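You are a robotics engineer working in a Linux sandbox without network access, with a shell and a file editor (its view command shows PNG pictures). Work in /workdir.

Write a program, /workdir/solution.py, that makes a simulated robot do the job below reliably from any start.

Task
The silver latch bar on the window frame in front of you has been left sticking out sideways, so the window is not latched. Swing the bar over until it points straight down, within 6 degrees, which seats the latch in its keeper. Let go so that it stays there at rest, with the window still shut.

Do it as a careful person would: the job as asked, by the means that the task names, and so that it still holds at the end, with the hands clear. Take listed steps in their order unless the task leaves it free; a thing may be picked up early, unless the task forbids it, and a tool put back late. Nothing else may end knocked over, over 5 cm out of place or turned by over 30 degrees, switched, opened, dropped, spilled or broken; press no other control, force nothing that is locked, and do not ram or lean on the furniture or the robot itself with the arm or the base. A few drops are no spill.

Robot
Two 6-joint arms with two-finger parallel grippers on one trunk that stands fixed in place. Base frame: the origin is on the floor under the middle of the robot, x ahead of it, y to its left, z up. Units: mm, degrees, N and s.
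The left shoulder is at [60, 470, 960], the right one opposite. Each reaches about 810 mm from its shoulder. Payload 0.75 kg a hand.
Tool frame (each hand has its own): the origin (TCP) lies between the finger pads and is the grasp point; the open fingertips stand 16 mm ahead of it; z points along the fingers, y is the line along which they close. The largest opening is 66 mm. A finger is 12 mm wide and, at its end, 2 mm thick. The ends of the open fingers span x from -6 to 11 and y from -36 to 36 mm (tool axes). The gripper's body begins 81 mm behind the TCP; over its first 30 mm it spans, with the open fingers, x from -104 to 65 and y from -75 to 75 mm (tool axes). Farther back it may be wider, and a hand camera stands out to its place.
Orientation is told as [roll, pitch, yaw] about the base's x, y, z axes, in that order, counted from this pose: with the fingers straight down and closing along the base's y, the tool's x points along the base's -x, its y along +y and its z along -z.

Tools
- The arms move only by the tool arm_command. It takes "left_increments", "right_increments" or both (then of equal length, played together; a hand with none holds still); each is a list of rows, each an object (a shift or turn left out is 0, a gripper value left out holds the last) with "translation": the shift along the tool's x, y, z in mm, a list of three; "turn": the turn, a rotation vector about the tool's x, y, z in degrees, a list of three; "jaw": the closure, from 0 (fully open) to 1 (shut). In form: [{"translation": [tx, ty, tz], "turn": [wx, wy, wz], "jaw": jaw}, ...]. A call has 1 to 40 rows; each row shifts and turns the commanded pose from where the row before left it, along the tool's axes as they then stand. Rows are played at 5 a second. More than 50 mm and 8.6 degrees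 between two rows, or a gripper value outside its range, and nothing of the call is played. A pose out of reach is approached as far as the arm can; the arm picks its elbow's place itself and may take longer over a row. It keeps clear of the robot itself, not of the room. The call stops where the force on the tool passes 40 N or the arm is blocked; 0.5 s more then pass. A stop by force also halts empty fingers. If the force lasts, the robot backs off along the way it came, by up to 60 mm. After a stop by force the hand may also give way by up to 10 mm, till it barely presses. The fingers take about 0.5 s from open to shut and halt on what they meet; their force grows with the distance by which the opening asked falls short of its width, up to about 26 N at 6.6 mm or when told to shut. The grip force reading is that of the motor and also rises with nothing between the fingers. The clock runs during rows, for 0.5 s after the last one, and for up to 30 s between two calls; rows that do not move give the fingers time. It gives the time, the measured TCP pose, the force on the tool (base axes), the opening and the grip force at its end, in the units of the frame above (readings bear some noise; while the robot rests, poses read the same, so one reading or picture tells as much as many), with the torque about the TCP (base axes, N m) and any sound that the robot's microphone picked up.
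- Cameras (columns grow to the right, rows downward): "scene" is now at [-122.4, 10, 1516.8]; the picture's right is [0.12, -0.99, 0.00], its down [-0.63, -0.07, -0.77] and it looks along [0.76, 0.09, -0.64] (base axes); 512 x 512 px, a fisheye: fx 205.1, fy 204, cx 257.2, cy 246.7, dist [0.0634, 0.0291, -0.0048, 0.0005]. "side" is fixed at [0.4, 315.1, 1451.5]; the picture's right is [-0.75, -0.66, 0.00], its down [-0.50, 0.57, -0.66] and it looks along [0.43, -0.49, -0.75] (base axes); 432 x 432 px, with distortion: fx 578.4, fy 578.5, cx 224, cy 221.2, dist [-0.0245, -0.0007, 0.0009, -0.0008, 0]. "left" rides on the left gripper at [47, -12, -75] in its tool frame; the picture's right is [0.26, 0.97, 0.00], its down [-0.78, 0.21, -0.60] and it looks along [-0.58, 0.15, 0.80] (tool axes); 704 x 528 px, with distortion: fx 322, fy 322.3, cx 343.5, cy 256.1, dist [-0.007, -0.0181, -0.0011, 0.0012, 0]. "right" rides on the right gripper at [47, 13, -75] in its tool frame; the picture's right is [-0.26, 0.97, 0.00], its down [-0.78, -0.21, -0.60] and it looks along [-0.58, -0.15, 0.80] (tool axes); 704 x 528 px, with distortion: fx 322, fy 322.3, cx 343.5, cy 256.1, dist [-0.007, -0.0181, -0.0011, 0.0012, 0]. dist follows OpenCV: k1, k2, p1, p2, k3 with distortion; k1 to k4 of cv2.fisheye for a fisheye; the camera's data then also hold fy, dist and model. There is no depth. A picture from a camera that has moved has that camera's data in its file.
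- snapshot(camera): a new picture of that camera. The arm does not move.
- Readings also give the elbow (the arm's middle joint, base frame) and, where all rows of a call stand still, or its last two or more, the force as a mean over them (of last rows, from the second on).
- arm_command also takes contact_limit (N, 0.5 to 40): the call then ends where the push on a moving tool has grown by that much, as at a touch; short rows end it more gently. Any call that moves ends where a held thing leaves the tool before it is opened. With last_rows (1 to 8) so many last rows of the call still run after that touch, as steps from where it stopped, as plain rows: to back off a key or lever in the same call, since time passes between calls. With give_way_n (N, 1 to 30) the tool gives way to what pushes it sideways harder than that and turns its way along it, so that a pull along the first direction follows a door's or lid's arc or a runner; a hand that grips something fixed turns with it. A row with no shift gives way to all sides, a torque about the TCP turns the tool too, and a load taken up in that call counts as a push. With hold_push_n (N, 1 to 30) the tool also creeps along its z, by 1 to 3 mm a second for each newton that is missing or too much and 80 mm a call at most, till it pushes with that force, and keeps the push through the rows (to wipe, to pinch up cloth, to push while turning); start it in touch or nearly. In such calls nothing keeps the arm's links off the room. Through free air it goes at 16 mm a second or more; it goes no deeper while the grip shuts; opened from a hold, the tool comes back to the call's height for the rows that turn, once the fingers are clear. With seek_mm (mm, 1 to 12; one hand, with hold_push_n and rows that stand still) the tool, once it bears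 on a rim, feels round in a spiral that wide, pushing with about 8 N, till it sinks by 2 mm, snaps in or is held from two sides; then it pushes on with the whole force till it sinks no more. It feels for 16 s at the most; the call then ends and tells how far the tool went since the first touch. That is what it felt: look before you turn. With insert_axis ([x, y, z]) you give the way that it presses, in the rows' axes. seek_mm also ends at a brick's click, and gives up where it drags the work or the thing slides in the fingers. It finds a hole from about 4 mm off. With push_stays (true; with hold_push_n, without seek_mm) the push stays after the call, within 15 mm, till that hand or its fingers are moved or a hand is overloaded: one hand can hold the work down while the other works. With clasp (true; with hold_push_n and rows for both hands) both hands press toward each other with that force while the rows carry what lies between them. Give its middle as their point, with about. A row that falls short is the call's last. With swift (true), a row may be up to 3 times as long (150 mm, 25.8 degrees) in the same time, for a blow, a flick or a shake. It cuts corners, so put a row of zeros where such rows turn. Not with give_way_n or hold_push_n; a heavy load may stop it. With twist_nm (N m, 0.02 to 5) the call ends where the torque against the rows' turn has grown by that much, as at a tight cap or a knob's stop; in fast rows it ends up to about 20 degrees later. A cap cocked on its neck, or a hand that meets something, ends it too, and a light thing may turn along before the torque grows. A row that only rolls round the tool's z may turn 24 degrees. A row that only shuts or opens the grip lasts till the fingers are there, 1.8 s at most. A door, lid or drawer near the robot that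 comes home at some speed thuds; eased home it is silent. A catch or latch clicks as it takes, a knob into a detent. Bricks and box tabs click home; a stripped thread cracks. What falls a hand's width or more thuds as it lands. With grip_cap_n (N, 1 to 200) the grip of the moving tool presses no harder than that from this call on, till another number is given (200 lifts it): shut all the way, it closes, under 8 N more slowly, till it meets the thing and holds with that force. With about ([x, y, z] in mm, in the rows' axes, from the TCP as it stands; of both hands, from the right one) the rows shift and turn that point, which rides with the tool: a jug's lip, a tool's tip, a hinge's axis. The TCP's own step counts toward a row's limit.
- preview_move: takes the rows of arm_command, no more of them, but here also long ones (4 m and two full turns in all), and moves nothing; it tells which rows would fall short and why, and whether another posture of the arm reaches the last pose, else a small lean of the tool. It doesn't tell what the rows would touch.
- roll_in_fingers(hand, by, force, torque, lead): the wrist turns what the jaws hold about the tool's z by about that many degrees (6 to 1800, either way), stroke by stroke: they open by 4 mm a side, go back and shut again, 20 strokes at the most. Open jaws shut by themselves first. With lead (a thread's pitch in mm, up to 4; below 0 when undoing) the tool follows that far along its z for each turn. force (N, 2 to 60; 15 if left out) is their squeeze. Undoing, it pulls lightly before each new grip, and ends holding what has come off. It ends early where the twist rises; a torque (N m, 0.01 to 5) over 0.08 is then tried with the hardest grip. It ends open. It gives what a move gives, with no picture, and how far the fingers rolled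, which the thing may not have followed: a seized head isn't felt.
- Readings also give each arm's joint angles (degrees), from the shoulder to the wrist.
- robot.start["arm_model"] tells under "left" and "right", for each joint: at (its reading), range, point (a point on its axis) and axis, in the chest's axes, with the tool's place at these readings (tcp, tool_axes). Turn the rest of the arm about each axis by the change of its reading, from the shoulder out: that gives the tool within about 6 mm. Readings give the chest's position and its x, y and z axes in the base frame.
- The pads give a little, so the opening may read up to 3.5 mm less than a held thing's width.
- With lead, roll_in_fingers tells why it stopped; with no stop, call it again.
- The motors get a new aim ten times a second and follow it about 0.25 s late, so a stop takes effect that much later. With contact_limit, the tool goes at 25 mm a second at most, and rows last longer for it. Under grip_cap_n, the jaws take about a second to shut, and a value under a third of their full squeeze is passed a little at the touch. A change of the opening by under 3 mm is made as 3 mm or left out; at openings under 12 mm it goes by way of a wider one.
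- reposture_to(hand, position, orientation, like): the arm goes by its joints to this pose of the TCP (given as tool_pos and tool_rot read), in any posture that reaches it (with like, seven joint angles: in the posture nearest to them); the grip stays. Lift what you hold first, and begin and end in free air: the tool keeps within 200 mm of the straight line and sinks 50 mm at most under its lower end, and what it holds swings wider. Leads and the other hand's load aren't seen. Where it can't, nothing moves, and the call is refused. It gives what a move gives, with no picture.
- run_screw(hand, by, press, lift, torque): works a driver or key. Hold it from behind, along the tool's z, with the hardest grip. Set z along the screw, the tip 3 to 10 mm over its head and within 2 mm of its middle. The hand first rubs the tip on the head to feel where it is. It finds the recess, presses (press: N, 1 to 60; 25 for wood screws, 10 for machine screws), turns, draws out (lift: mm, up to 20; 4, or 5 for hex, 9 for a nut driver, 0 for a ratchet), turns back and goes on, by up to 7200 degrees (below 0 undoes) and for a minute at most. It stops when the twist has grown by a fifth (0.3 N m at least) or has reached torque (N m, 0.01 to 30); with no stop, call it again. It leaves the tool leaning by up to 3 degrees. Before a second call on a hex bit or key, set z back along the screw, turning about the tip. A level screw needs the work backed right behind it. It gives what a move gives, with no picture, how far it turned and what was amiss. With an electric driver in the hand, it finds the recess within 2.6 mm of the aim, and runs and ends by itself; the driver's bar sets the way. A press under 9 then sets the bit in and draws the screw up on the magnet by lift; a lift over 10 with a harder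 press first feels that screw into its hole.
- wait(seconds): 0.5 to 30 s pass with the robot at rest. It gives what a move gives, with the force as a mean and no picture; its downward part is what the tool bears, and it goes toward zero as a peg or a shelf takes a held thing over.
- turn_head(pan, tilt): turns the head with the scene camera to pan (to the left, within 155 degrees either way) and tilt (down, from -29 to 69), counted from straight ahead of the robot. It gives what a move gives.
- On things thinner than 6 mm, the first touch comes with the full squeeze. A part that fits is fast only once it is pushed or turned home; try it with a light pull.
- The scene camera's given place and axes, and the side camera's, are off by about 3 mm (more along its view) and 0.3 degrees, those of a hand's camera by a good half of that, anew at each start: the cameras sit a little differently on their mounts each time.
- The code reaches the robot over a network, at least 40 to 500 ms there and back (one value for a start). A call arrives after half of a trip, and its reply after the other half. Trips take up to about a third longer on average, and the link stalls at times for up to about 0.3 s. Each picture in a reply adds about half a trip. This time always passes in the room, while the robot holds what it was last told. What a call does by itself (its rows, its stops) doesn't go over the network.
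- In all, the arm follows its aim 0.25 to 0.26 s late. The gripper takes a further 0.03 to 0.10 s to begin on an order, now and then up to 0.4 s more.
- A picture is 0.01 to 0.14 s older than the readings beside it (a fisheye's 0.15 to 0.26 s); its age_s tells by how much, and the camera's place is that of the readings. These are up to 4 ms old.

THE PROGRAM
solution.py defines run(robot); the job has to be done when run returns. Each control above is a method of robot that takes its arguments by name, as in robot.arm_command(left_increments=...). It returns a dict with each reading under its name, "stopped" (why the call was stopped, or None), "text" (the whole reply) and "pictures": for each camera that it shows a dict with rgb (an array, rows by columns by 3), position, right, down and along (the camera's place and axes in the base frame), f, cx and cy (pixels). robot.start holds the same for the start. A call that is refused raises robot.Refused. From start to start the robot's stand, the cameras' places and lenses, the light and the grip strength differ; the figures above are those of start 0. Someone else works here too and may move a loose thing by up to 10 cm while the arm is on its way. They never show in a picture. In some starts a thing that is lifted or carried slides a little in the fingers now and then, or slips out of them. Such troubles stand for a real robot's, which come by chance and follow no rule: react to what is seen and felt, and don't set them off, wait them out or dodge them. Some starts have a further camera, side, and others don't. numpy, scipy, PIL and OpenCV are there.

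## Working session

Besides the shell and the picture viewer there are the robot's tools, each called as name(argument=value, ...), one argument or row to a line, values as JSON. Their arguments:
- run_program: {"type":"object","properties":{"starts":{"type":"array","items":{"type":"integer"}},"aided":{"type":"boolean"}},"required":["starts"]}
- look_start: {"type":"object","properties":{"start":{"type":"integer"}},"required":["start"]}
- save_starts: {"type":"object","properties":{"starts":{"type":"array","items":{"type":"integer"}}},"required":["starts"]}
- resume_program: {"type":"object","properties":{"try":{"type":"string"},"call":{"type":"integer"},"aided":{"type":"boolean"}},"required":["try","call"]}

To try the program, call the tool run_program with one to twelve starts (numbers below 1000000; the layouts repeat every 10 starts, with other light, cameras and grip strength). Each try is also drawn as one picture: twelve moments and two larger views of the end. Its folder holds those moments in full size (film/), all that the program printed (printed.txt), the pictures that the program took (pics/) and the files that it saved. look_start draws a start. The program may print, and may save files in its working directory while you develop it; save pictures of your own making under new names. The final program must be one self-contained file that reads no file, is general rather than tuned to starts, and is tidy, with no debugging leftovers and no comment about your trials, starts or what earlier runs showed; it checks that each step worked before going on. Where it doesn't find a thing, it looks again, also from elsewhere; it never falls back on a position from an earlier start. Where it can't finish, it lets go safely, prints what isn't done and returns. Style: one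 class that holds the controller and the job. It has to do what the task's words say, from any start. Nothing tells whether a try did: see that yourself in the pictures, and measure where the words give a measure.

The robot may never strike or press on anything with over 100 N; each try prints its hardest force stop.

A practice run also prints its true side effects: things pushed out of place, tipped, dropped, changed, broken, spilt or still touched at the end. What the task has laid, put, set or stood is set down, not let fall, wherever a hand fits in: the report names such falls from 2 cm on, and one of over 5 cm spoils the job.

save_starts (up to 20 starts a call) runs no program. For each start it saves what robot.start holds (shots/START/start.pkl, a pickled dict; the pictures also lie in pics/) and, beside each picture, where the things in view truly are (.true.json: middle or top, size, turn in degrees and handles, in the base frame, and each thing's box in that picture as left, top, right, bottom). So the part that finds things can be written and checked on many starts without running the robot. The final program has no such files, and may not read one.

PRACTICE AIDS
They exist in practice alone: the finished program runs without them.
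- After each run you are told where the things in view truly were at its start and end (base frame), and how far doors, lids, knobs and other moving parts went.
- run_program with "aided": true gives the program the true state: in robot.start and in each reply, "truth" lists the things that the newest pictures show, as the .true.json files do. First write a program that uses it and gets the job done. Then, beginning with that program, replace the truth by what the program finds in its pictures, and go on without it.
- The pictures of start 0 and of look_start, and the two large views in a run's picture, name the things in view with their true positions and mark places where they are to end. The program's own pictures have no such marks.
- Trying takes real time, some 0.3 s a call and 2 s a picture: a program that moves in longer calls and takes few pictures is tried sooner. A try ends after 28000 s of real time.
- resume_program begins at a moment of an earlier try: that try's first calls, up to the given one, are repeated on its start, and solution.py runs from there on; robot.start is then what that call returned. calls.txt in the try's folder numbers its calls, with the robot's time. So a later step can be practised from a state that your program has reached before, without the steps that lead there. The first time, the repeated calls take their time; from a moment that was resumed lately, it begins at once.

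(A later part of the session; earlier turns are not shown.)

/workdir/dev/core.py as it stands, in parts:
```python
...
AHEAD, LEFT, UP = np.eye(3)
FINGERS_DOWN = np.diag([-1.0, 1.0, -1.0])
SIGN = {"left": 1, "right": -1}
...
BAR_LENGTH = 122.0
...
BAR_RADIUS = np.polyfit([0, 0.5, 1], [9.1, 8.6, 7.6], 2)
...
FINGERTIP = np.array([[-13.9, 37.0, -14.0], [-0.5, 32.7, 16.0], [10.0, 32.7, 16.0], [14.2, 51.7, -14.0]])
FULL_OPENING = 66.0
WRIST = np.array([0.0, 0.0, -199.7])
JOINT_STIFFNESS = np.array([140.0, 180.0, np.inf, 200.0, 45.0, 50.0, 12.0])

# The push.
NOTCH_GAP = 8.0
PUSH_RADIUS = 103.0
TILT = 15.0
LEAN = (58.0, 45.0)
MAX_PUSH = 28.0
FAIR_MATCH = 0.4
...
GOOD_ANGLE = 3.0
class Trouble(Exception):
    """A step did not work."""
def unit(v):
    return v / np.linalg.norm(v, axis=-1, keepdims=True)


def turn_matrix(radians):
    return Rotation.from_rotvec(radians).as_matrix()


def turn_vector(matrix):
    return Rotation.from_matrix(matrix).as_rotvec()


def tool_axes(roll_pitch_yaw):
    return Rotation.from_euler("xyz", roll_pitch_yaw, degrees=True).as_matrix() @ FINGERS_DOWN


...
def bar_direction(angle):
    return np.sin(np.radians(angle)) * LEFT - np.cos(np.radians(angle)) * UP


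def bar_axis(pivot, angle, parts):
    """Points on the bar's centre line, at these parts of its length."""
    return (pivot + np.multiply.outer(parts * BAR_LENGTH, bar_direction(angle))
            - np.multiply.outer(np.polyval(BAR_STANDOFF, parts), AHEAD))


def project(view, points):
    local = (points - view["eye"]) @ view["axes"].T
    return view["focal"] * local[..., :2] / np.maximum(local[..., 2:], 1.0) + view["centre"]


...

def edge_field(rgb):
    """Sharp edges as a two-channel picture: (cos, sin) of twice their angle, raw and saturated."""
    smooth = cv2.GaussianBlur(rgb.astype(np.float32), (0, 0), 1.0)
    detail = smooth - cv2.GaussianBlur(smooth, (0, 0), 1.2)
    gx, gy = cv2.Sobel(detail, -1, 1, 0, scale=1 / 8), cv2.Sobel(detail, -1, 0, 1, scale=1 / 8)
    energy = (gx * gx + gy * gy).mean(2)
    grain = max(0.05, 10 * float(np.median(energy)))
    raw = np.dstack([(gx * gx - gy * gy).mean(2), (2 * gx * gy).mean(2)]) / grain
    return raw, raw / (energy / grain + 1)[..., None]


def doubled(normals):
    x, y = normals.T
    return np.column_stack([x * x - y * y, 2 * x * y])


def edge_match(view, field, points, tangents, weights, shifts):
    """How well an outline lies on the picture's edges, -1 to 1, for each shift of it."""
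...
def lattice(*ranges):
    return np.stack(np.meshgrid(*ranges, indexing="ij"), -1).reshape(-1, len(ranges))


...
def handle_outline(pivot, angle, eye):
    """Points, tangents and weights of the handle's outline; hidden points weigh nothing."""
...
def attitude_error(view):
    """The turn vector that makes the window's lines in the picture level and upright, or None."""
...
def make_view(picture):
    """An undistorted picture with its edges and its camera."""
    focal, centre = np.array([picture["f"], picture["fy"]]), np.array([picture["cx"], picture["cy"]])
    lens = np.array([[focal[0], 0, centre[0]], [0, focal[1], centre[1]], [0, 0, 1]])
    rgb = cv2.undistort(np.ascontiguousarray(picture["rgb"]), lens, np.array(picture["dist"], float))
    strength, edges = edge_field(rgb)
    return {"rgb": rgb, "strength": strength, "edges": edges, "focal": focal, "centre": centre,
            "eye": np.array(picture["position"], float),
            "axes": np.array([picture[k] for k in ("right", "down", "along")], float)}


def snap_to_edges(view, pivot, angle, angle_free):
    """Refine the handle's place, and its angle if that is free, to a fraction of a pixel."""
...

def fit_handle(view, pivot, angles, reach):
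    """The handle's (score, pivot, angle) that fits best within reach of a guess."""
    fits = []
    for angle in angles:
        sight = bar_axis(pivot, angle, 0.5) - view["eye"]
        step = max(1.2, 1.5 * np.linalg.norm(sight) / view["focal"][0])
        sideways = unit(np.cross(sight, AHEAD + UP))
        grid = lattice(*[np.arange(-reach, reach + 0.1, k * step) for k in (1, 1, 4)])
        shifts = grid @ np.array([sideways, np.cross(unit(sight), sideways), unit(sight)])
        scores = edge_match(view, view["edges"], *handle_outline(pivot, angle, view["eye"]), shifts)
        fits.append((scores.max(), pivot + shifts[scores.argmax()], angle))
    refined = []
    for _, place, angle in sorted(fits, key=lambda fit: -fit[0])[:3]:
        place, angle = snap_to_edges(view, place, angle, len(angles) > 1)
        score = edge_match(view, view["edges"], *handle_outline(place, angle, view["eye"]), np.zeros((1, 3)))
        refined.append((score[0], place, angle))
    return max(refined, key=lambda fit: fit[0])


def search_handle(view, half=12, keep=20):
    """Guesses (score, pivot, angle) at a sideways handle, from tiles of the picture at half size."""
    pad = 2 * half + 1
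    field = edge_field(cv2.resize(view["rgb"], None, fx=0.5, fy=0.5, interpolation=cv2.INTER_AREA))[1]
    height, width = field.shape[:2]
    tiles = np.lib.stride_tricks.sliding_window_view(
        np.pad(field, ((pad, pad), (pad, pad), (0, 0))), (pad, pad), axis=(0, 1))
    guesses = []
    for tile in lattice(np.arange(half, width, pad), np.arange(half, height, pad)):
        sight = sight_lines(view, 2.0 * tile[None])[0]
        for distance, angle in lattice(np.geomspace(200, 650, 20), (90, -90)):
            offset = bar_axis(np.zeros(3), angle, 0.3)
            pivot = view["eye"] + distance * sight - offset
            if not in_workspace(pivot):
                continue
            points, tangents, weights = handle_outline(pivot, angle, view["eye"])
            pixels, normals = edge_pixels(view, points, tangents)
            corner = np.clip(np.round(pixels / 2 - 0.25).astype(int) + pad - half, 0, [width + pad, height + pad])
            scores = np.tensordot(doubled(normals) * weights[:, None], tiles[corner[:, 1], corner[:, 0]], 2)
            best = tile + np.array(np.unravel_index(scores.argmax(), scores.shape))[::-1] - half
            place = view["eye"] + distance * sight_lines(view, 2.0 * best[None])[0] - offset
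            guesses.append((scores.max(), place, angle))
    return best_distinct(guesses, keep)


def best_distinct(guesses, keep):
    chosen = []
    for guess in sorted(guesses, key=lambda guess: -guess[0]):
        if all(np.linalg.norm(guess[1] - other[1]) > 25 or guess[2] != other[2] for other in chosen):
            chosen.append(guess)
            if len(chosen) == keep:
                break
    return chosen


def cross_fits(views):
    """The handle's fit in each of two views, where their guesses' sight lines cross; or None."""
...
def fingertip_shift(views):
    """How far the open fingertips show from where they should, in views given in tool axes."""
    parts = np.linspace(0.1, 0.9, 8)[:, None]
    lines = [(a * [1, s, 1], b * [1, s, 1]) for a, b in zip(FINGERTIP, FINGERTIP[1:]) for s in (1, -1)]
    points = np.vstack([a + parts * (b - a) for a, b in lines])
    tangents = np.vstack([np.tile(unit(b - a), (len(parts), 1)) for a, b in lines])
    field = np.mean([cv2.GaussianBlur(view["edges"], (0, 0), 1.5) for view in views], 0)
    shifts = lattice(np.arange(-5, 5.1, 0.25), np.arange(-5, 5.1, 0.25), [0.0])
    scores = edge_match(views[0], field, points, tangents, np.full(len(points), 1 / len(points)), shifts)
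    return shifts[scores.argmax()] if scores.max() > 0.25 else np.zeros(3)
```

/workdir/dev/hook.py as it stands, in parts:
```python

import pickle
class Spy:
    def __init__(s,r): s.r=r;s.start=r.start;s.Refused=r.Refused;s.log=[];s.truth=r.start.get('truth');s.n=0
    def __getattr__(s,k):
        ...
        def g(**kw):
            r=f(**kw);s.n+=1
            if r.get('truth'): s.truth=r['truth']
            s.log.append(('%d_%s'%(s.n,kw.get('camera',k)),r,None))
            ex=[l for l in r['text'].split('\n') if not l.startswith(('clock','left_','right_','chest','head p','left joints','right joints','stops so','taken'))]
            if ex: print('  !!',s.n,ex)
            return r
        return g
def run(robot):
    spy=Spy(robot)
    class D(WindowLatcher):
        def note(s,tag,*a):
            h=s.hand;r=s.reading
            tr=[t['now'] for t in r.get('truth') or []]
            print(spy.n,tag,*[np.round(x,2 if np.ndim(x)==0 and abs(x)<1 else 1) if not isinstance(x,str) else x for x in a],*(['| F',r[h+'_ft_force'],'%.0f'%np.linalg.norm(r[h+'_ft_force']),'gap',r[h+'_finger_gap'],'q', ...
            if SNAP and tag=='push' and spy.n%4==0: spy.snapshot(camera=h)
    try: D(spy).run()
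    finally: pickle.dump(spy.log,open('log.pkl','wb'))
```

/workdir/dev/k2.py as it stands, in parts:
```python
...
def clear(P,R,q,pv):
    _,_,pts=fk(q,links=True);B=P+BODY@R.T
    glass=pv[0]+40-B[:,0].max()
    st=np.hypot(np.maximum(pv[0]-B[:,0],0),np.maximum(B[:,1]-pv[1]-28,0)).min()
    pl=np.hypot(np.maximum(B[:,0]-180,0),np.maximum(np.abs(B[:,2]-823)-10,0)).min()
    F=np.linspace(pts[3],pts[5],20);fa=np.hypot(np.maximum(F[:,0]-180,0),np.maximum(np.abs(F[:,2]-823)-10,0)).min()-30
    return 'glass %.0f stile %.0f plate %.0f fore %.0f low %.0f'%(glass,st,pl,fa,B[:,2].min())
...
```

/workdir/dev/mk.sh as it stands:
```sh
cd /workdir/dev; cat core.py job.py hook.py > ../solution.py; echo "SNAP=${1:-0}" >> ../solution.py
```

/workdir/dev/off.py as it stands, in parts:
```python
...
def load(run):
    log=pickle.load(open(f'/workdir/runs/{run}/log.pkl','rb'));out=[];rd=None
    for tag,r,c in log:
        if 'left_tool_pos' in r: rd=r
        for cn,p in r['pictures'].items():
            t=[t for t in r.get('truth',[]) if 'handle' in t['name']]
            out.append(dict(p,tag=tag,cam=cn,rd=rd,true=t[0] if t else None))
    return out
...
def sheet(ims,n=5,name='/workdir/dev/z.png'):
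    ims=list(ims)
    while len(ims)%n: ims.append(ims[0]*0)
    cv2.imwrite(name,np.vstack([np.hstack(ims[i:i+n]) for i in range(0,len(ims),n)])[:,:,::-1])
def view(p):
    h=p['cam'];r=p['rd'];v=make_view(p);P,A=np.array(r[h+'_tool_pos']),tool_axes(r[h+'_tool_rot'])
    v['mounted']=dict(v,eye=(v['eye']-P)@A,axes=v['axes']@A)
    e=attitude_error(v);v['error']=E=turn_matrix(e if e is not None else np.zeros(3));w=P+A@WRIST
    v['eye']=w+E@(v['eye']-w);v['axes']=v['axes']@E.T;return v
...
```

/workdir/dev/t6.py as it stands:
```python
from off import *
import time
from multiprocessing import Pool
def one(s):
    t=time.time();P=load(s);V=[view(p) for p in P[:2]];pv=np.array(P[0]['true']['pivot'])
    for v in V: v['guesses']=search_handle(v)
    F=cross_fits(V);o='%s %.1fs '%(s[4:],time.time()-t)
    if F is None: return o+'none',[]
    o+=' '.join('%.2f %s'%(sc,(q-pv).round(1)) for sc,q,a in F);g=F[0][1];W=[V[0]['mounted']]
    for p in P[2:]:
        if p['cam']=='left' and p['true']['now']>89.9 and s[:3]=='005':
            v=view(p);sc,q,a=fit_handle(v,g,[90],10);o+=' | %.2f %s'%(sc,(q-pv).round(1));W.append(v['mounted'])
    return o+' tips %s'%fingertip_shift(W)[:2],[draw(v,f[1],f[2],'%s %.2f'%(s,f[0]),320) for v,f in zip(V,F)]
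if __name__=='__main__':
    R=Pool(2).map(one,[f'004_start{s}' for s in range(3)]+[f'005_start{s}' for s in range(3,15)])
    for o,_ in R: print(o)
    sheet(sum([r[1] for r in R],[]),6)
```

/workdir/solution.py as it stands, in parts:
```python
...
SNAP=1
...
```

```bash
cd /workdir/dev; python3 - <<'E'
s=open('core.py').read()
def rep(a,b,new):
    global s
    i=s.index(a);j=s.index(b,i) if b else len(s);s=s[:i]+new+s[j:]
rep("def edge_field","def doubled",'''def edge_field(image, floor):
    """Edges as two channels, (cos, sin) of twice their angle: in units of the grain, and saturated."""
    gx, gy = cv2.Sobel(image, -1, 1, 0, scale=1 / 8), cv2.Sobel(image, -1, 0, 1, scale=1 / 8)
    energy = (gx * gx + gy * gy).mean(2)
    grain = max(floor, 8 * float(np.median(energy)))
    raw = np.dstack([(gx * gx - gy * gy).mean(2), (2 * gx * gy).mean(2)]) / grain
    return raw, raw / (energy / grain + 1)[..., None]


def smoothed(image, blur=1.0):
    return cv2.GaussianBlur(image.astype(np.float32), (0, 0), blur)


''')
s=s.replace('''    strength, edges = edge_field(rgb)
    return {"rgb": rgb, "strength": strength, "edges": edges, "focal": focal, "centre": centre,
''','''    smooth = smoothed(rgb)
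    strength, edges = edge_field(smooth, 2.0)
    sharp_edges = edge_field(smooth - smoothed(smooth, 1.2), 0.05)[1]  # blind to the shading of round things
    return {"rgb": rgb, "strength": strength, "edges": edges, "sharp_edges": sharp_edges,
            "focal": focal, "centre": centre,
''')
s=s.replace("edge_field(cv2.resize(view[\"rgb\"], None, fx=0.5, fy=0.5, interpolation=cv2.INTER_AREA))[1]","edge_field(smoothed(cv2.resize(view[\"rgb\"], None, fx=0.5, fy=0.5, interpolation=cv2.INTER_AREA)), 2.0)[1]")
s=s.replace('cv2.GaussianBlur(view["edges"], (0, 0), 1.5)','smoothed(view["edges"], 1.5)')
rep("def fit_handle","def search_handle",'''def fit_handle(view, pivot, angles, reach):
    """The handle's (score, pivot, angle) that fits best within reach of a guess."""
    def scores(place, angle, shifts):
        return edge_match(view, view["sharp_edges"], *handle_outline(place, angle, view["eye"]), shifts)

    fits = []
    for angle in angles:
        sight = bar_axis(pivot, angle, 0.3) - view["eye"]
        step = np.linalg.norm(sight) / view["focal"][0]
        sideways = unit(np.cross(sight, AHEAD + UP))
        plane = lattice(*[np.arange(-reach, reach + step, step)] * 2) @ [sideways, np.cross(unit(sight), sideways)]
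        for depth in np.linspace(-reach, reach, int(reach / 2) + 1):
            shifts = plane + depth * unit(sight)
            found = scores(pivot, angle, shifts)
            fits.append((found.max(), pivot + shifts[found.argmax()], angle))
    snapped = [snap_to_edges(view, place, angle, len(angles) > 1) for _, place, angle in best_distinct(fits, 3, 6)]
    return max(((scores(place, angle, np.zeros((1, 3)))[0], place, angle) for place, angle in snapped),
               key=lambda fit: fit[0])


''')
s=s.replace("def best_distinct(guesses, keep):\n",'def best_distinct(guesses, keep, apart=25):\n    """The best guesses (score, place, angle) that differ from each other."""\n').replace("other[1]) > 25 or","other[1]) > apart or")
open('core.py','w').write(s)
E
time OMP_NUM_THREADS=1 python3 t6.py
cat > t8.py <<'E'
from off import *
ims=[]
for s in (6,10,3,4):
    W=[view(p)['mounted'] for p in load(f'005_start{s}') if p['cam']=='left'];sh=fingertip_shift(W);v=W[2]
    im=cv2.resize(np.clip(255*(v['rgb']/255.)**.6,0,255).astype(np.uint8)[100:340,130:580],None,fx=2,fy=2,interpolation=cv2.INTER_CUBIC)
    for c,d in(((0,255,0),0*sh),((255,0,0),sh)):
      for g in(1,-1):
        for a,b in zip(FINGERTIP,FINGERTIP[1:]):
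            for q in (project(v,(a+np.linspace(0,1,9)[:,None]*(b-a))*[1,g,1]+d)-[130,100])*2+.5: cv2.circle(im,(int(q[0]*16),int(q[1]*16)),24,c,-1,cv2.LINE_AA,4)
    cv2.putText(im,'%d %s'%(s,sh),(5,20),0,.7,(0,0,255),2);ims.append(im)
sheet(ims,2)
E
python3 t8.py
```

```text
start0 5.2s 0.59 [ 2.4  3.7 -1. ] 0.82 [-8.4  1.2 -2.4] tips [2.5 1. ]
start1 5.5s 0.65 [22.5 -2.6 -6. ] 0.80 [-9.1 11.6 -8.1] tips [-3.75  2.25]
start2 5.7s 0.66 [  6.3 -10.9 -11. ] 0.75 [-6.2  2.7 -3.9] tips [-1.5 -0.5]
start3 5.2s 0.61 [11.6 -6.5 -3.5] 0.85 [ 4.8  3.3 -4. ] | 0.73 [ 9.  -7.2 -1.5] | 0.80 [ 8.6 -7.  -1. ] | 0.68 [ 8.1 -6.5 -0.2] | 0.70 [ 7.5 -6.1  0.2] tips [-2.75  0.5 ]
start4 5.4s 0.61 [ 7.6 -2.9 -2.8] 0.82 [ 6.5 -1.1 -1.2] | 0.67 [ 7.7 -2.9 -2.8] | 0.80 [ 6.2 -2.7 -1.7] | 0.58 [ 5.7 -3.  -0.5] | 0.62 [ 5.1 -2.6 -1.2] tips [0.5 2. ]
start5 5.9s 0.66 [15.   3.  -7.1] 0.77 [ 9.  -4.8  2.1] | 0.69 [13.4  3.  -3. ] | 0.65 [13.5  3.3 -2.4] | 0.77 [14.1  4.4 -2.3] | 0.69 [13.4  5.1 -0.5] tips [-0.75  1.  ]
start6 5.6s 0.61 [ -3.6 -10.1  -0.2] 0.84 [ 7.6 -1.  -1.8] | 0.77 [ -1.1 -10.3  -3. ] | 0.78 [ -2.  -10.4  -3.1] | 0.11 [  4.6 -17.1   5.5] | 0.15 [-14.8 -19.6  -6.3] tips [ 0.75 -3.75]
start7 5.7s 0.54 [-3.3 -5.2 -7. ] 0.74 [ 4.2  1.6 -3.6] | 0.67 [-3.6 -9.  -1.8] | 0.68 [-7.1 -9.6 -0.9] | 0.44 [-6.4 -9.  -2.2] | 0.44 [-6.3 -7.6 -2. ] tips [-3.  -0.5]
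start8 5.0s 0.64 [ 9.2  0.3 -2. ] 0.80 [ 7.9 -1.8 -1.7] | 0.72 [ 7.7  1.  -2.2] | 0.69 [ 7.3  1.5 -2.1] | 0.63 [10.9  2.  -2.6] | 0.41 [18.2  3.9 -3.4] tips [ 1.   -1.75]
start9 5.6s 0.47 [ 1.8 -0.   0.1] 0.77 [ 2.9 -6.7  1.3] | 0.54 [ 1.9 -1.4 -0.5] | 0.63 [ 0.5 -0.4  0.1] | 0.45 [  0.7 -10.7  -2.9] | 0.55 [ 0.5  0.1 -0.1] tips [-0.25  0.75]
start10 5.4s 0.58 [ 0.7 -0.5 -4.7] 0.87 [-7.1  1.5 -2.6] | 0.83 [-0.4 -1.  -5.2] | 0.81 [-0.5  0.6 -3.9] | 0.70 [-0.8  1.3 -3. ] | 0.57 [-0.3  1.4 -2.9] tips [ 0.75 -4.  ]
start11 5.5s 0.69 [16.9 -2.2 -2.4] 0.76 [-8.8  9.5 -2.9] | 0.66 [15.6 -2.5 -2.8] | 0.77 [15.4 -2.8 -3. ] | 0.81 [14.7 -2.6 -2.4] | 0.70 [14.3 -1.9 -2. ] tips [-0.75 -2.25]
start12 5.7s 0.67 [ 3.2 -9.5 -7.8] 0.87 [-5.5  1.3 -0.1] | 0.68 [ 4.3 -8.3 -4.5] | 0.76 [ 3.2 -8.4 -3.5] | 0.54 [ 5.3 -8.5 -4.8] | 0.65 [ 2.9 -8.5 -4.7] tips [-1.  -1.5]
start13 5.5s 0.61 [ 9.  -4.  -2.8] 0.80 [ 6.1  4.6 -5.7] | 0.70 [ 7.3 -4.2 -3.2] | 0.78 [ 7.4 -2.8 -2.8] | 0.69 [ 7.9 -3.2 -2.2] | 0.67 [ 6.3 -2.5 -2.2] tips [ 0.25 -0.5 ]
start14 5.7s 0.72 [ 6.1 -6.6 -4.4] 0.74 [ 4.7  0.5 -4.1] | 0.82 [ 4.7 -7.4 -2.6] | 0.81 [ 4.1 -6.8 -2.4] | 0.67 [ 3.4 -7.3 -1.7] | 0.62 [ 3.6 -6.3 -1.4] tips [-1.75 -1.  ]
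real	0m49.956s
user	1m32.850s
sys	0m0.850s
```

View /workdir/dev/z.png

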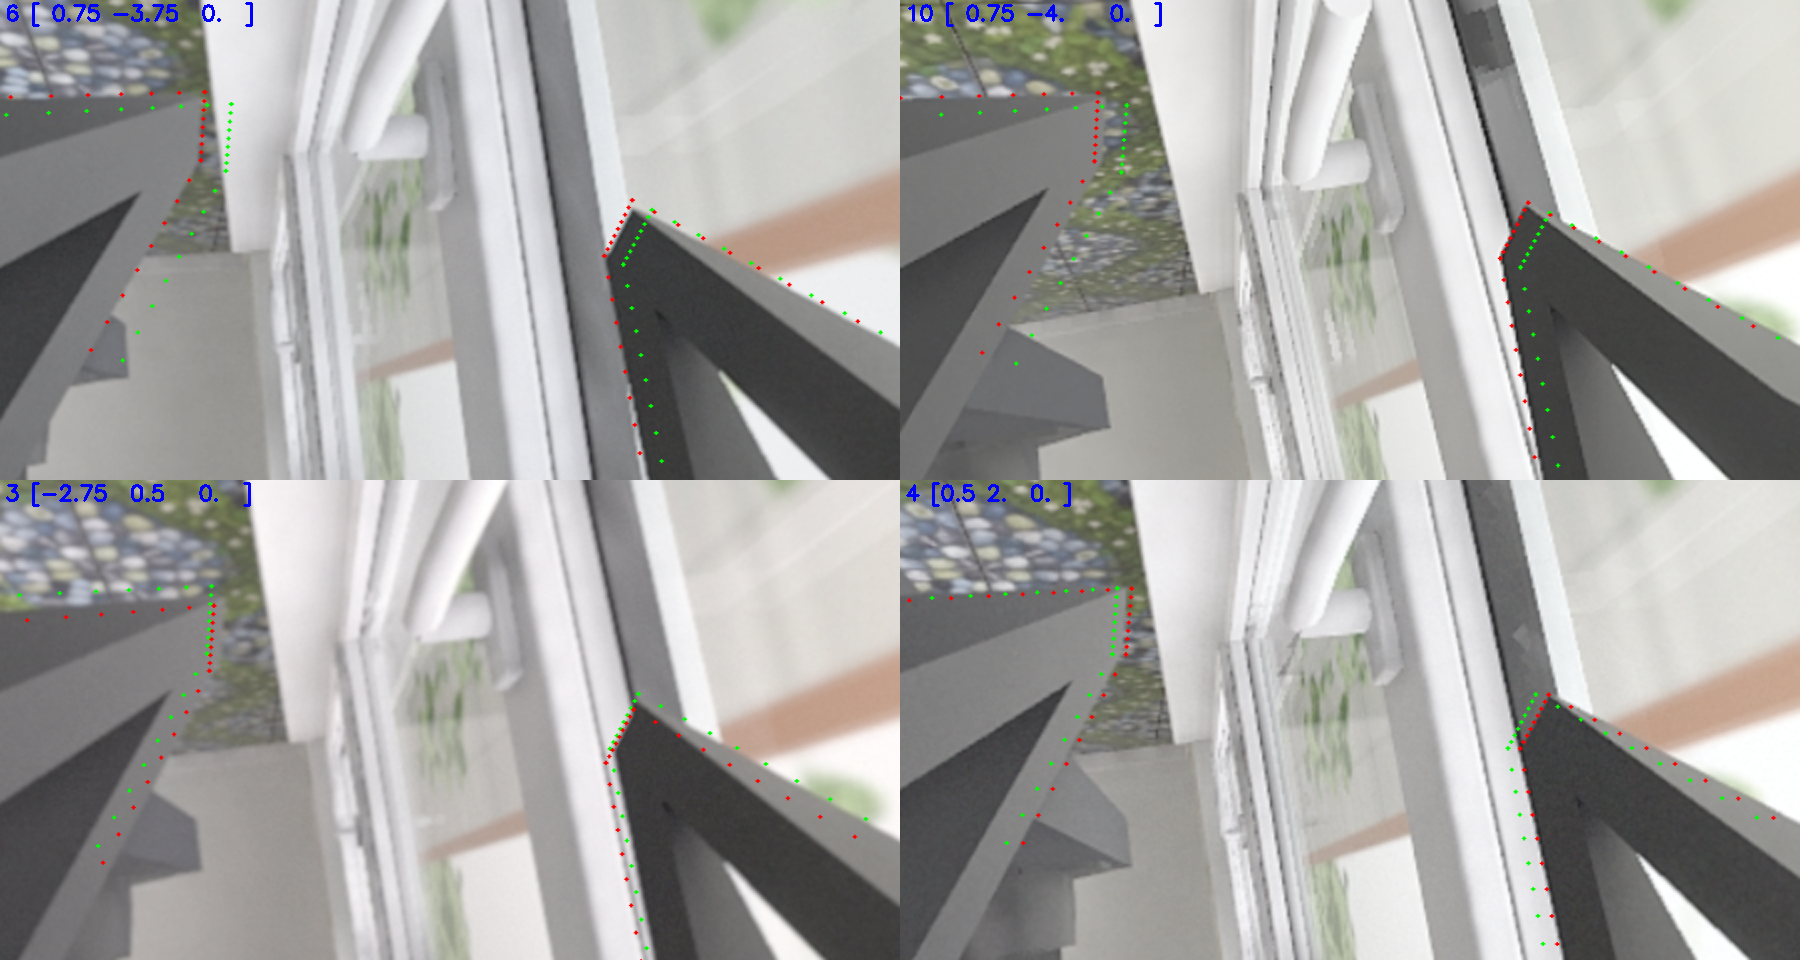

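```bash
cd /workdir/dev; python3 - <<'E'
s=open('core.py').read()
s=s.replace("lattice(np.arange(-5, 5.1, 0.25), np.arange(-5, 5.1, 0.25), [0.0])","lattice(*[np.arange(-8, 8.1, step) for step in (0.5, 0.33, 1.0)])")
s=s.replace("JOINT_STIFFNESS = np.array([140.0, 180.0, np.inf, 200.0, 45.0, 50.0, 12.0])\n","JOINT_STIFFNESS = np.array([140.0, 180.0, np.inf, 200.0, 45.0, 50.0, 12.0])\nJOINT_DOUBT = np.radians([1.0, 1.0, 1.0, 1.0, 2.5, 2.5, 2.5])\n")
s=s.replace("MAX_PUSH = 28.0","MAX_PUSH = 30.0")
open('core.py','w').write(s)
E
cat > job.py <<'E'


class WindowLatcher:
    def __init__(self, robot):
        self.robot = robot
        self.reading = robot.start
        self.aim = {hand: self.pose(hand) for hand in SIGN}
        self.levellings = {hand: [] for hand in SIGN}        # joint axes, and the attitude error seen with them
        self.offsets = {hand: np.zeros(7) for hand in SIGN}  # what the joint readings are off by
        self.finger_views = {hand: [] for hand in SIGN}
        self.pivots = {}           # the handle's pivot as each hand sees it
        self.hand = None           # the working hand: the one on whose side the bar sticks out
        self.angle = None
        self.tip_shift = np.zeros(3)
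        self.lag = np.zeros(3)     # how far the working hand trails its aim on the way to the bar
        self.at_window = False

    # ---- controller

    def pose(self, hand):
        return np.array(self.reading[f"{hand}_tool_pos"]), tool_axes(self.reading[f"{hand}_tool_rot"])

    def call(self, control, hand, goal, arguments):
        """Run a control that ends at the goal; tell whether it ran without a stop."""
        try:
            self.reading = control(**arguments)
        except self.robot.Refused as refusal:
            raise Trouble(f"a move of the {hand} hand was refused: {refusal}") from refusal
        self.aim[hand] = self.pose(hand) if self.reading["stopped"] else goal
        return not self.reading["stopped"]

    def move(self, hand, goal, step=20.0):
        """Go straight to the goal in rows of this length."""
        (position, axes), (goal_position, goal_axes) = self.aim[hand], goal
        shift, turn = goal_position - position, turn_vector(axes.T @ goal_axes)
        count = int(np.clip(np.ceil(max(np.linalg.norm(shift) / step, np.degrees(np.linalg.norm(turn)) / 5)), 1, 40))
        rows = [{"translation": (shift / count @ axes @ turn_matrix(turn * k / count)).tolist(),
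                 "turn": np.degrees(turn / count).tolist()} for k in range(count)]
        return self.call(self.robot.arm_command, hand, goal, {f"{hand}_increments": rows})

    def check_arrival(self, hand, goal):
        if self.reading["stopped"]:
            raise Trouble(f"the {hand} hand was stopped: {self.reading['stopped']}")
        if np.linalg.norm(self.pose(hand)[0] - goal[0]) > 45:
            raise Trouble(f"the {hand} hand cannot reach {goal[0].round()}")

    def travel(self, hand, goal, step=20.0):
        """A move through free air, which has to arrive."""
        self.move(hand, goal, step)
        self.check_arrival(hand, goal)

    def reposture(self, hand, goal, wrist_pitch):
        """Go by the joints, to a posture with the forearm unrolled and the wrist bent this way."""
        position, axes = goal
        angles = Rotation.from_matrix(axes @ FINGERS_DOWN).as_euler("xyz", degrees=True)
        self.call(self.robot.reposture_to, hand, goal,
                  {"hand": hand, "position": position.tolist(), "orientation": angles.tolist(),
                   "like": [55, 0, 0, 135, -20, wrist_pitch, 0]})
        self.check_arrival(hand, goal)

    def set_gap(self, hand, gap):
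        rows = [{"jaw": 1 - gap / FULL_OPENING}] * 3
        self.call(self.robot.arm_command, hand, self.aim[hand], {f"{hand}_increments": rows})
        if abs(self.reading[f"{hand}_finger_gap"] - gap) > 4:
            raise Trouble(f"the {hand} fingers do not go to an opening of {gap:.0f} mm")

    def jacobian(self, hand, point):
        """How a point of the hand shifts and turns for each radian of each joint."""
        model = self.robot.start["arm_model"][hand]
        turned, moved = np.eye(3), np.array(self.reading["chest position"], float)
        shifts, spins = [], []
        for axis, on_axis, was, now in zip(np.array(model["axis"]), np.array(model["point"]), model["at"],
                                           self.reading[f"{hand}_joint angles"]):
            spins.append(turned @ axis)
            shifts.append(np.cross(spins[-1], point - turned @ on_axis - moved))
            joint = turn_matrix(axis * np.radians(now - was))
            turned, moved = turned @ joint, moved + turned @ (on_axis - joint @ on_axis)
        return np.array(shifts).T, np.array(spins).T

    def compliance(self, point):
        """How far a point of the working hand shifts (mm) and turns (rad) for each newton on it."""
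        shifts, spins = self.jacobian(self.hand, point)
        joint_turns = shifts.T / 1000 / JOINT_STIFFNESS[:, None]
        return shifts @ joint_turns, spins @ joint_turns

    def calibrate(self, hand, error):
        """Fit the joints' offsets to this attitude error and to all earlier ones."""
        self.levellings[hand].append((self.jacobian(hand, np.zeros(3))[1], error))
        spins, errors = (np.array(part) for part in zip(*self.levellings[hand]))
        weights = np.full(len(errors), 1 / np.radians(0.2))
        for _ in range(10):
            matrix = np.vstack([*(spins * weights[:, None, None]), np.diag(1 / JOINT_DOUBT)])
            self.offsets[hand] = np.linalg.lstsq(matrix, np.append(errors * weights[:, None], np.zeros(7)), rcond=None)[0]
            weights = 1 / np.hypot(np.radians(0.2), np.linalg.norm(spins @ self.offsets[hand] - errors, axis=1))

    def correction(self, hand):
        """The turn about the wrist from the hand's reading to its true attitude."""
        return turn_matrix(self.jacobian(hand, np.zeros(3))[1] @ self.offsets[hand])

    # ---- where the working hand and the bar meet

    def hand_axes(self, angle, more_lean=0.0):
        """The hand's true attitude for a bar at this angle, with the fingers closing across the bar."""
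        sign = SIGN[self.hand]
        lean = np.interp(sign * angle, (0, 90), LEAN) + more_lean
        fingers = np.sin(np.radians(TILT)) * AHEAD + np.cos(np.radians(TILT)) * bar_direction(-sign * lean)
        closing = unit(np.cross(fingers, bar_direction(angle))) * sign
        return np.column_stack([np.cross(closing, fingers), closing, fingers])

    def seat(self, angle):
        """Where the bar's centre line lies, in tool axes, when it bears on both fingertips."""
        slant = abs(self.hand_axes(angle)[:, 2] @ bar_direction(angle))
        radius = np.polyval(BAR_RADIUS, PUSH_RADIUS / BAR_LENGTH)
        half_tip = (FINGERTIP[2, 0] - FINGERTIP[1, 0]) / 2
        ahead = (np.sqrt(radius ** 2 - (NOTCH_GAP / 2) ** 2) + half_tip * slant) / np.sqrt(1 - slant ** 2)
        return np.array([FINGERTIP[1, 0] + half_tip, 0, FINGERTIP[1, 2] + ahead]) + self.tip_shift

    def seat_now(self, angle):
        position, axes = self.pose(self.hand)
        return position + axes @ WRIST + self.correction(self.hand) @ axes @ (self.seat(angle) - WRIST)

    def push_point(self, angle):
        return bar_axis(self.pivots[self.hand], angle, PUSH_RADIUS / BAR_LENGTH)

    def seat_pose(self, angle, offset, turn=(0, 0, 0)):
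        """The pose, as the arm reads it, that puts the seat so far off its place on the bar."""
        true_axes = turn_matrix(turn) @ self.hand_axes(angle)
        axes = self.correction(self.hand).T @ true_axes
        return self.push_point(angle) + offset - true_axes @ (self.seat(angle) - WRIST) - axes @ WRIST, axes

    def way_out(self, angle):
        """Back along the fingers, but parallel to the window: the gap before it is narrow."""
        return -unit(self.hand_axes(angle)[:, 2] * [0, 1, 1])

    def lookout_pose(self, hand, yaw=60.0, height=960.0):
        """Fingers down over the robot's own mounting plate, the camera toward the window."""
        return np.array([190.0, 190.0 * SIGN[hand], height]), tool_axes([0, 0, -yaw * SIGN[hand]])

    def staging_pose(self):
        """Clear of the window, with the wrist bent as it is for the push."""
        sign, pivot = SIGN[self.hand], self.pivots[self.hand]
        position = np.array([min(240.0, pivot[0] - 120), 130.0 * sign, max(915.0, pivot[2] + 145)])
        return position, self.hand_axes(90 * sign, 10)

    # ---- seeing

    def look(self, hand):
        """A view from the hand's camera, with the camera where it truly is."""
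        view = make_view(self.robot.snapshot(camera=hand)["pictures"][hand])
        position, axes = self.pose(hand)
        self.finger_views[hand].append(dict(view, eye=(view["eye"] - position) @ axes, axes=view["axes"] @ axes))
        error = attitude_error(view)
        if error is not None:
            self.calibrate(hand, error)
        wrist, turn = position + axes @ WRIST, self.correction(hand)
        self.note("look", hand, np.degrees(error) if error is not None else "none", np.degrees(turn_vector(turn)))
        return dict(view, eye=wrist + turn @ (view["eye"] - wrist), axes=view["axes"] @ turn.T)

    def look_with_both(self, yaw, height):
        views = {}
        for hand in SIGN:
            self.travel(hand, self.lookout_pose(hand, yaw, height))
            views[hand] = self.look(hand)
        return views

    def find_handle(self):
        """Look with both hands, from one place after another, until their views agree."""
        seen = {hand: [] for hand in SIGN}
        for yaw, height in ((60, 960), (45, 990), (72, 930), (55, 1120), (25, 960), (30, 1200)):
            for hand, view in self.look_with_both(yaw, height).items():
                if self.levellings[hand]:
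                    seen[hand].append(dict(view, guesses=search_handle(view)))
            for views in product(*[reversed(views[-3:]) for views in seen.values()]):
                fits = cross_fits(views)
                if fits:
                    self.note("found", *fits[0], *fits[1])
                    self.pivots = {hand: fit[1] for hand, fit in zip(SIGN, fits)}
                    self.angle = 90.0 * np.sign(fits[0][2])
                    self.hand = "left" if self.angle > 0 else "right"
                    return
        raise Trouble("no sideways handle was found")

    def sight_handle(self):
        """Measure the pivot again on the way in, until two views from there agree."""
        sideways, places = 90 * SIGN[self.hand], []
        for standoff, back in ((140, 60), (105, 38), (75, 22), (120, 50), (160, 40), (95, 15)):
            position, axes = self.seat_pose(sideways, standoff * self.way_out(sideways) - back * AHEAD)
            self.travel(self.hand, (position - self.lag, axes))
            self.lag = np.clip(self.pose(self.hand)[0] - self.aim[self.hand][0], -6, 6)
            score, place, _ = fit_handle(self.look(self.hand), self.pivots[self.hand], [self.angle], 25 if len(places) < 2 else 12)
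            self.note("sight", standoff, score, place)
            if score > FAIR_MATCH:
                agreeing = [other for other in places if np.linalg.norm(other - place) < 5]
                places.append(place)
                if agreeing and len(places) > 2:
                    self.pivots[self.hand] = np.median(agreeing + [place] * 2, 0)
                    self.tip_shift = fingertip_shift(self.finger_views[self.hand])
                    self.note("tips", self.tip_shift)
                    return
        raise Trouble("the handle could not be seen well from close by")

    def measure_angle(self):
        """Look at the bar from both lookouts and take the angle that they show."""
        angles = SIGN[self.hand] * np.arange(0, 91, 3)
        for yaw, height in ((60, 960), (50, 930), (68, 1000)):
            fits = [fit_handle(view, self.pivots[hand], angles, 12)
                    for hand, view in self.look_with_both(yaw, height).items()]
            self.note("measure", *fits[0], *fits[1])
            seen = [angle for score, _, angle in fits if score > FAIR_MATCH]
            if len(seen) == 2 and np.ptp(seen) < 6:
                self.angle = float(np.mean(seen))
                return
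        raise Trouble("the bar's angle could not be seen")

    # ---- the job

    def approach(self):
        """Bring the notch between the fingertips to just short of the bar."""
        self.reposture(self.hand, self.staging_pose(), -25)
        self.at_window = True
        self.sight_handle()
        self.set_gap(self.hand, NOTCH_GAP)
        out = self.way_out(self.angle)
        across = unit(np.cross(out, bar_direction(self.angle)))
        for standoff in (45, 24, 14, 11, 9, 7, 6):
            position, axes = self.seat_pose(self.angle, out * standoff)
            self.travel(self.hand, (position - self.lag, axes), 20 if standoff > 40 else 8)
            miss = self.seat_now(self.angle) - self.push_point(self.angle) - out * standoff
            self.lag = np.clip(self.lag + miss, -20, 20)
            self.note("near", standoff, miss)
            if standoff < 20 and abs(miss @ across) < 1.0:
                return
        if abs(miss @ across) > 3:
            raise Trouble("the fingertips could not be lined up with the bar")

    def push(self):
        """Push the bar round in short steps, harder where it falls behind, until its stop holds it."""
        sign = SIGN[self.hand]
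        centre = (self.push_point(0) + self.push_point(180)) / 2
        to_go, force, held, radius = sign * self.angle, 6.0, 0, PUSH_RADIUS
        for count in range(40):
            goal = to_go - (4 if count == 0 else np.clip(to_go / 3, 2.5, 9))
            angle = sign * max(goal, 0)
            outward = bar_direction(sign * goal)
            onward = -sign * np.cross(AHEAD, outward)
            shift, turn = self.compliance(self.seat_now(angle))
            load = force * (onward + 0.25 * AHEAD)  # the part toward the window keeps the sash shut
            target = centre + radius * outward + shift @ load - self.lag
            ran = self.move(self.hand, self.seat_pose(angle, target - self.push_point(angle), turn @ load),
                            5 if goal > 8 else 1.5)
            aside, side, up = self.seat_now(angle) - centre
            moved, to_go = to_go, sign * np.degrees(np.arctan2(side, -up))
            self.note("push", goal, to_go, np.hypot(side, up), aside, force)
            self.angle = sign * np.clip(to_go, 0, 90)
            held = held + 1 if moved - to_go < 0.7 else 0
            if not ran or abs(aside) > 8 or to_go < -6 or held >= (6 if to_go > 3.5 else 2 if to_go > 1 else 1):
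                return
            behind = np.radians(to_go - goal) * radius
            force = np.clip(force + 0.7 * behind / (onward @ shift @ onward), 3, MAX_PUSH)
            radius = np.clip(np.hypot(side, up), PUSH_RADIUS - 4, PUSH_RADIUS + 3)

    def withdraw(self):
        """Take the push off, leave along the window, open the fingers and go back to the lookout."""
        if not self.at_window:
            return
        hand, sideways = self.hand, 90 * SIGN[self.hand]
        position, axes = self.pose(hand)
        for distance in (8, 20, 50):
            self.move(hand, (position + distance * self.way_out(self.angle), axes), 10)
        self.travel(hand, self.seat_pose(sideways, 130 * self.way_out(sideways)))
        self.travel(hand, self.staging_pose())
        self.at_window = False
        self.set_gap(hand, FULL_OPENING)
        self.reposture(hand, self.lookout_pose(hand), 70)

    def note(self, *a):
        pass

    def run(self):
        try:
            self.find_handle()
            for _ in range(4):
                try:
                    self.approach()
                    self.push()
                except Trouble as trouble:
                    print("Backing off:", trouble)
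                self.withdraw()
                self.measure_angle()
                if abs(self.angle) < GOOD_ANGLE:
                    print(f"Latched: the bar stands {abs(self.angle):.1f} degrees from straight down.")
                    return
            print(f"Not done: the bar still stands {abs(self.angle):.0f} degrees from straight down.")
        except Trouble as trouble:
            print("Not done:", trouble)


def run(robot):
    WindowLatcher(robot).run()
E
python3 - <<'E'
s=open('/workdir/dev/hook.py').read()
i=s.index("        def note");j=s.index("    try: D(spy)")
s=s[:i]+'''        def note(s,tag,*a):
            h=s.hand;r=s.reading
            tr=[t['now'] for t in r.get('truth') or [] if 'handle' in t['name']]
            L.append(' '.join(map(str,[spy.n,tag,*[np.round(x,2 if np.ndim(x)==0 and abs(x)<1 else 1) if not isinstance(x,str) else x for x in a],*(['| F',r[h+'_ft_force'],'%.0f'%np.linalg.norm(r[h+'_ft_force']),'gap',r[h+'_finger_gap'],'q',np.round(r[h+'_joint angles']).astype(int)[[1,4,5]],'T',tr] if tag in('push','near') else [])])))
            if SNAP and tag=='push' and spy.n%4==0: spy.snapshot(camera=h)
    try: D(spy).run()
    finally: pickle.dump(spy.log,open('log.pkl','wb'));open('notes.txt','w').write('\\n'.join(L)+'\\n')
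'''
s=s.replace("import pickle\n","import pickle\nL=[]\n").replace("if ex: print('  !!',s.n,ex)","if ex: print('  !!',s.n,str(ex)[:150]);L.append('  !! %d %s'%(s.n,ex))").replace("def run(robot):\n","def run(robot):\n    L.clear()\n")
open('/workdir/dev/hook.py','w').write(s)
E
./mk.sh 0; python3 -c "import ast;ast.parse(open('/workdir/solution.py').read())"; wc -l ../solution.py
```

```text
654 ../solution.py
```

run_program(
  starts=[0,1,2],
  aided=true,
)

```text
start 0: the program ran to its end; ended at 61 s after 41 calls; force stops 1, the hardest at 40 N; side effects: none; picture: runs/006_start0/film.png
truly, at the start (base frame, mm): left window handle middle [379.0, -33.0, 768.0], turned to 90.0 degrees (shut 0.0, open 90.0); left window sash middle [455.0, 370.0, 1165.0], turned to 0.0 degrees (shut 0.0, open 80.0)
truly, at the end (base frame, mm): left window handle middle [379.0, -75.0, 727.0], turned to -0.0 degrees (shut 0.0, open 90.0); left window sash middle [455.0, 370.0, 1165.0], turned to 0.0 degrees (shut 0.0, open 80.0)
truly, parts that move: left window handle turns from 0 (shut) to 90 (open) degrees: 90 at the start, -0 to 90 on the way, -0 at the end; left window sash turns from 0 (shut) to 80 (open) degrees: 0 at the start, 0 to 0 on the way, 0 at the end
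  !! 30 ['stopped in row 4 (left hand): the force on the tool passed its limit at 40 N (the readings are from after the stop); the commanded pose is now the m
  !! 31 ['stopped in row 1 (left hand): the held thing left the tool; the commanded pose is now the measured one']
Latched: the bar stands 0.1 degrees from straight down.

start 1: the program ran to its end; ended at 67 s after 40 calls; force stops 1, the hardest at 40 N; side effects: none; picture: runs/006_start1/film.png
truly, at the start (base frame, mm): left window handle middle [329.0, 17.0, 768.0], turned to 90.0 degrees (shut 0.0, open 90.0); left window sash middle [405.0, 420.0, 1165.0], turned to 0.0 degrees (shut 0.0, open 80.0)
truly, at the end (base frame, mm): left window handle middle [329.0, -25.0, 727.0], turned to -0.0 degrees (shut 0.0, open 90.0); left window sash middle [405.0, 420.0, 1165.0], turned to 0.0 degrees (shut 0.0, open 80.0)
truly, parts that move: left window handle turns from 0 (shut) to 90 (open) degrees: 90 at the start, -0 to 90 on the way, -0 at the end; left window sash turns from 0 (shut) to 80 (open) degrees: 0 at the start, 0 to 0 on the way, 0 at the end
  !! 29 ['stopped in row 3 (left hand): the force on the tool passed its limit at 40 N (the readings are from after the stop); the commanded pose is now the m
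Latched: the bar stands 0.4 degrees from straight down.

start 2: the program ran to its end; ended at 64 s after 39 calls; force stops 1, the hardest at 40 N; side effects: none; picture: runs/006_start2/film.png
truly, at the start (base frame, mm): left window handle middle [329.0, -33.0, 768.0], turned to 90.0 degrees (shut 0.0, open 90.0); left window sash middle [405.0, 370.0, 1165.0], turned to 0.0 degrees (shut 0.0, open 80.0)
truly, at the end (base frame, mm): left window handle middle [329.0, -75.0, 727.0], turned to -0.0 degrees (shut 0.0, open 90.0); left window sash middle [405.0, 370.0, 1165.0], turned to 0.0 degrees (shut 0.0, open 80.0)
truly, parts that move: left window handle turns from 0 (shut) to 90 (open) degrees: 90 at the start, -0 to 90 on the way, -0 at the end; left window sash turns from 0 (shut) to 80 (open) degrees: 0 at the start, 0 to 0 on the way, 0 at the end
  !! 28 ['stopped in row 4 (left hand): the force on the tool passed its limit at 40 N (the readings are from after the stop); the commanded pose is now the m
Latched: the bar stands 0.6 degrees from straight down.
```

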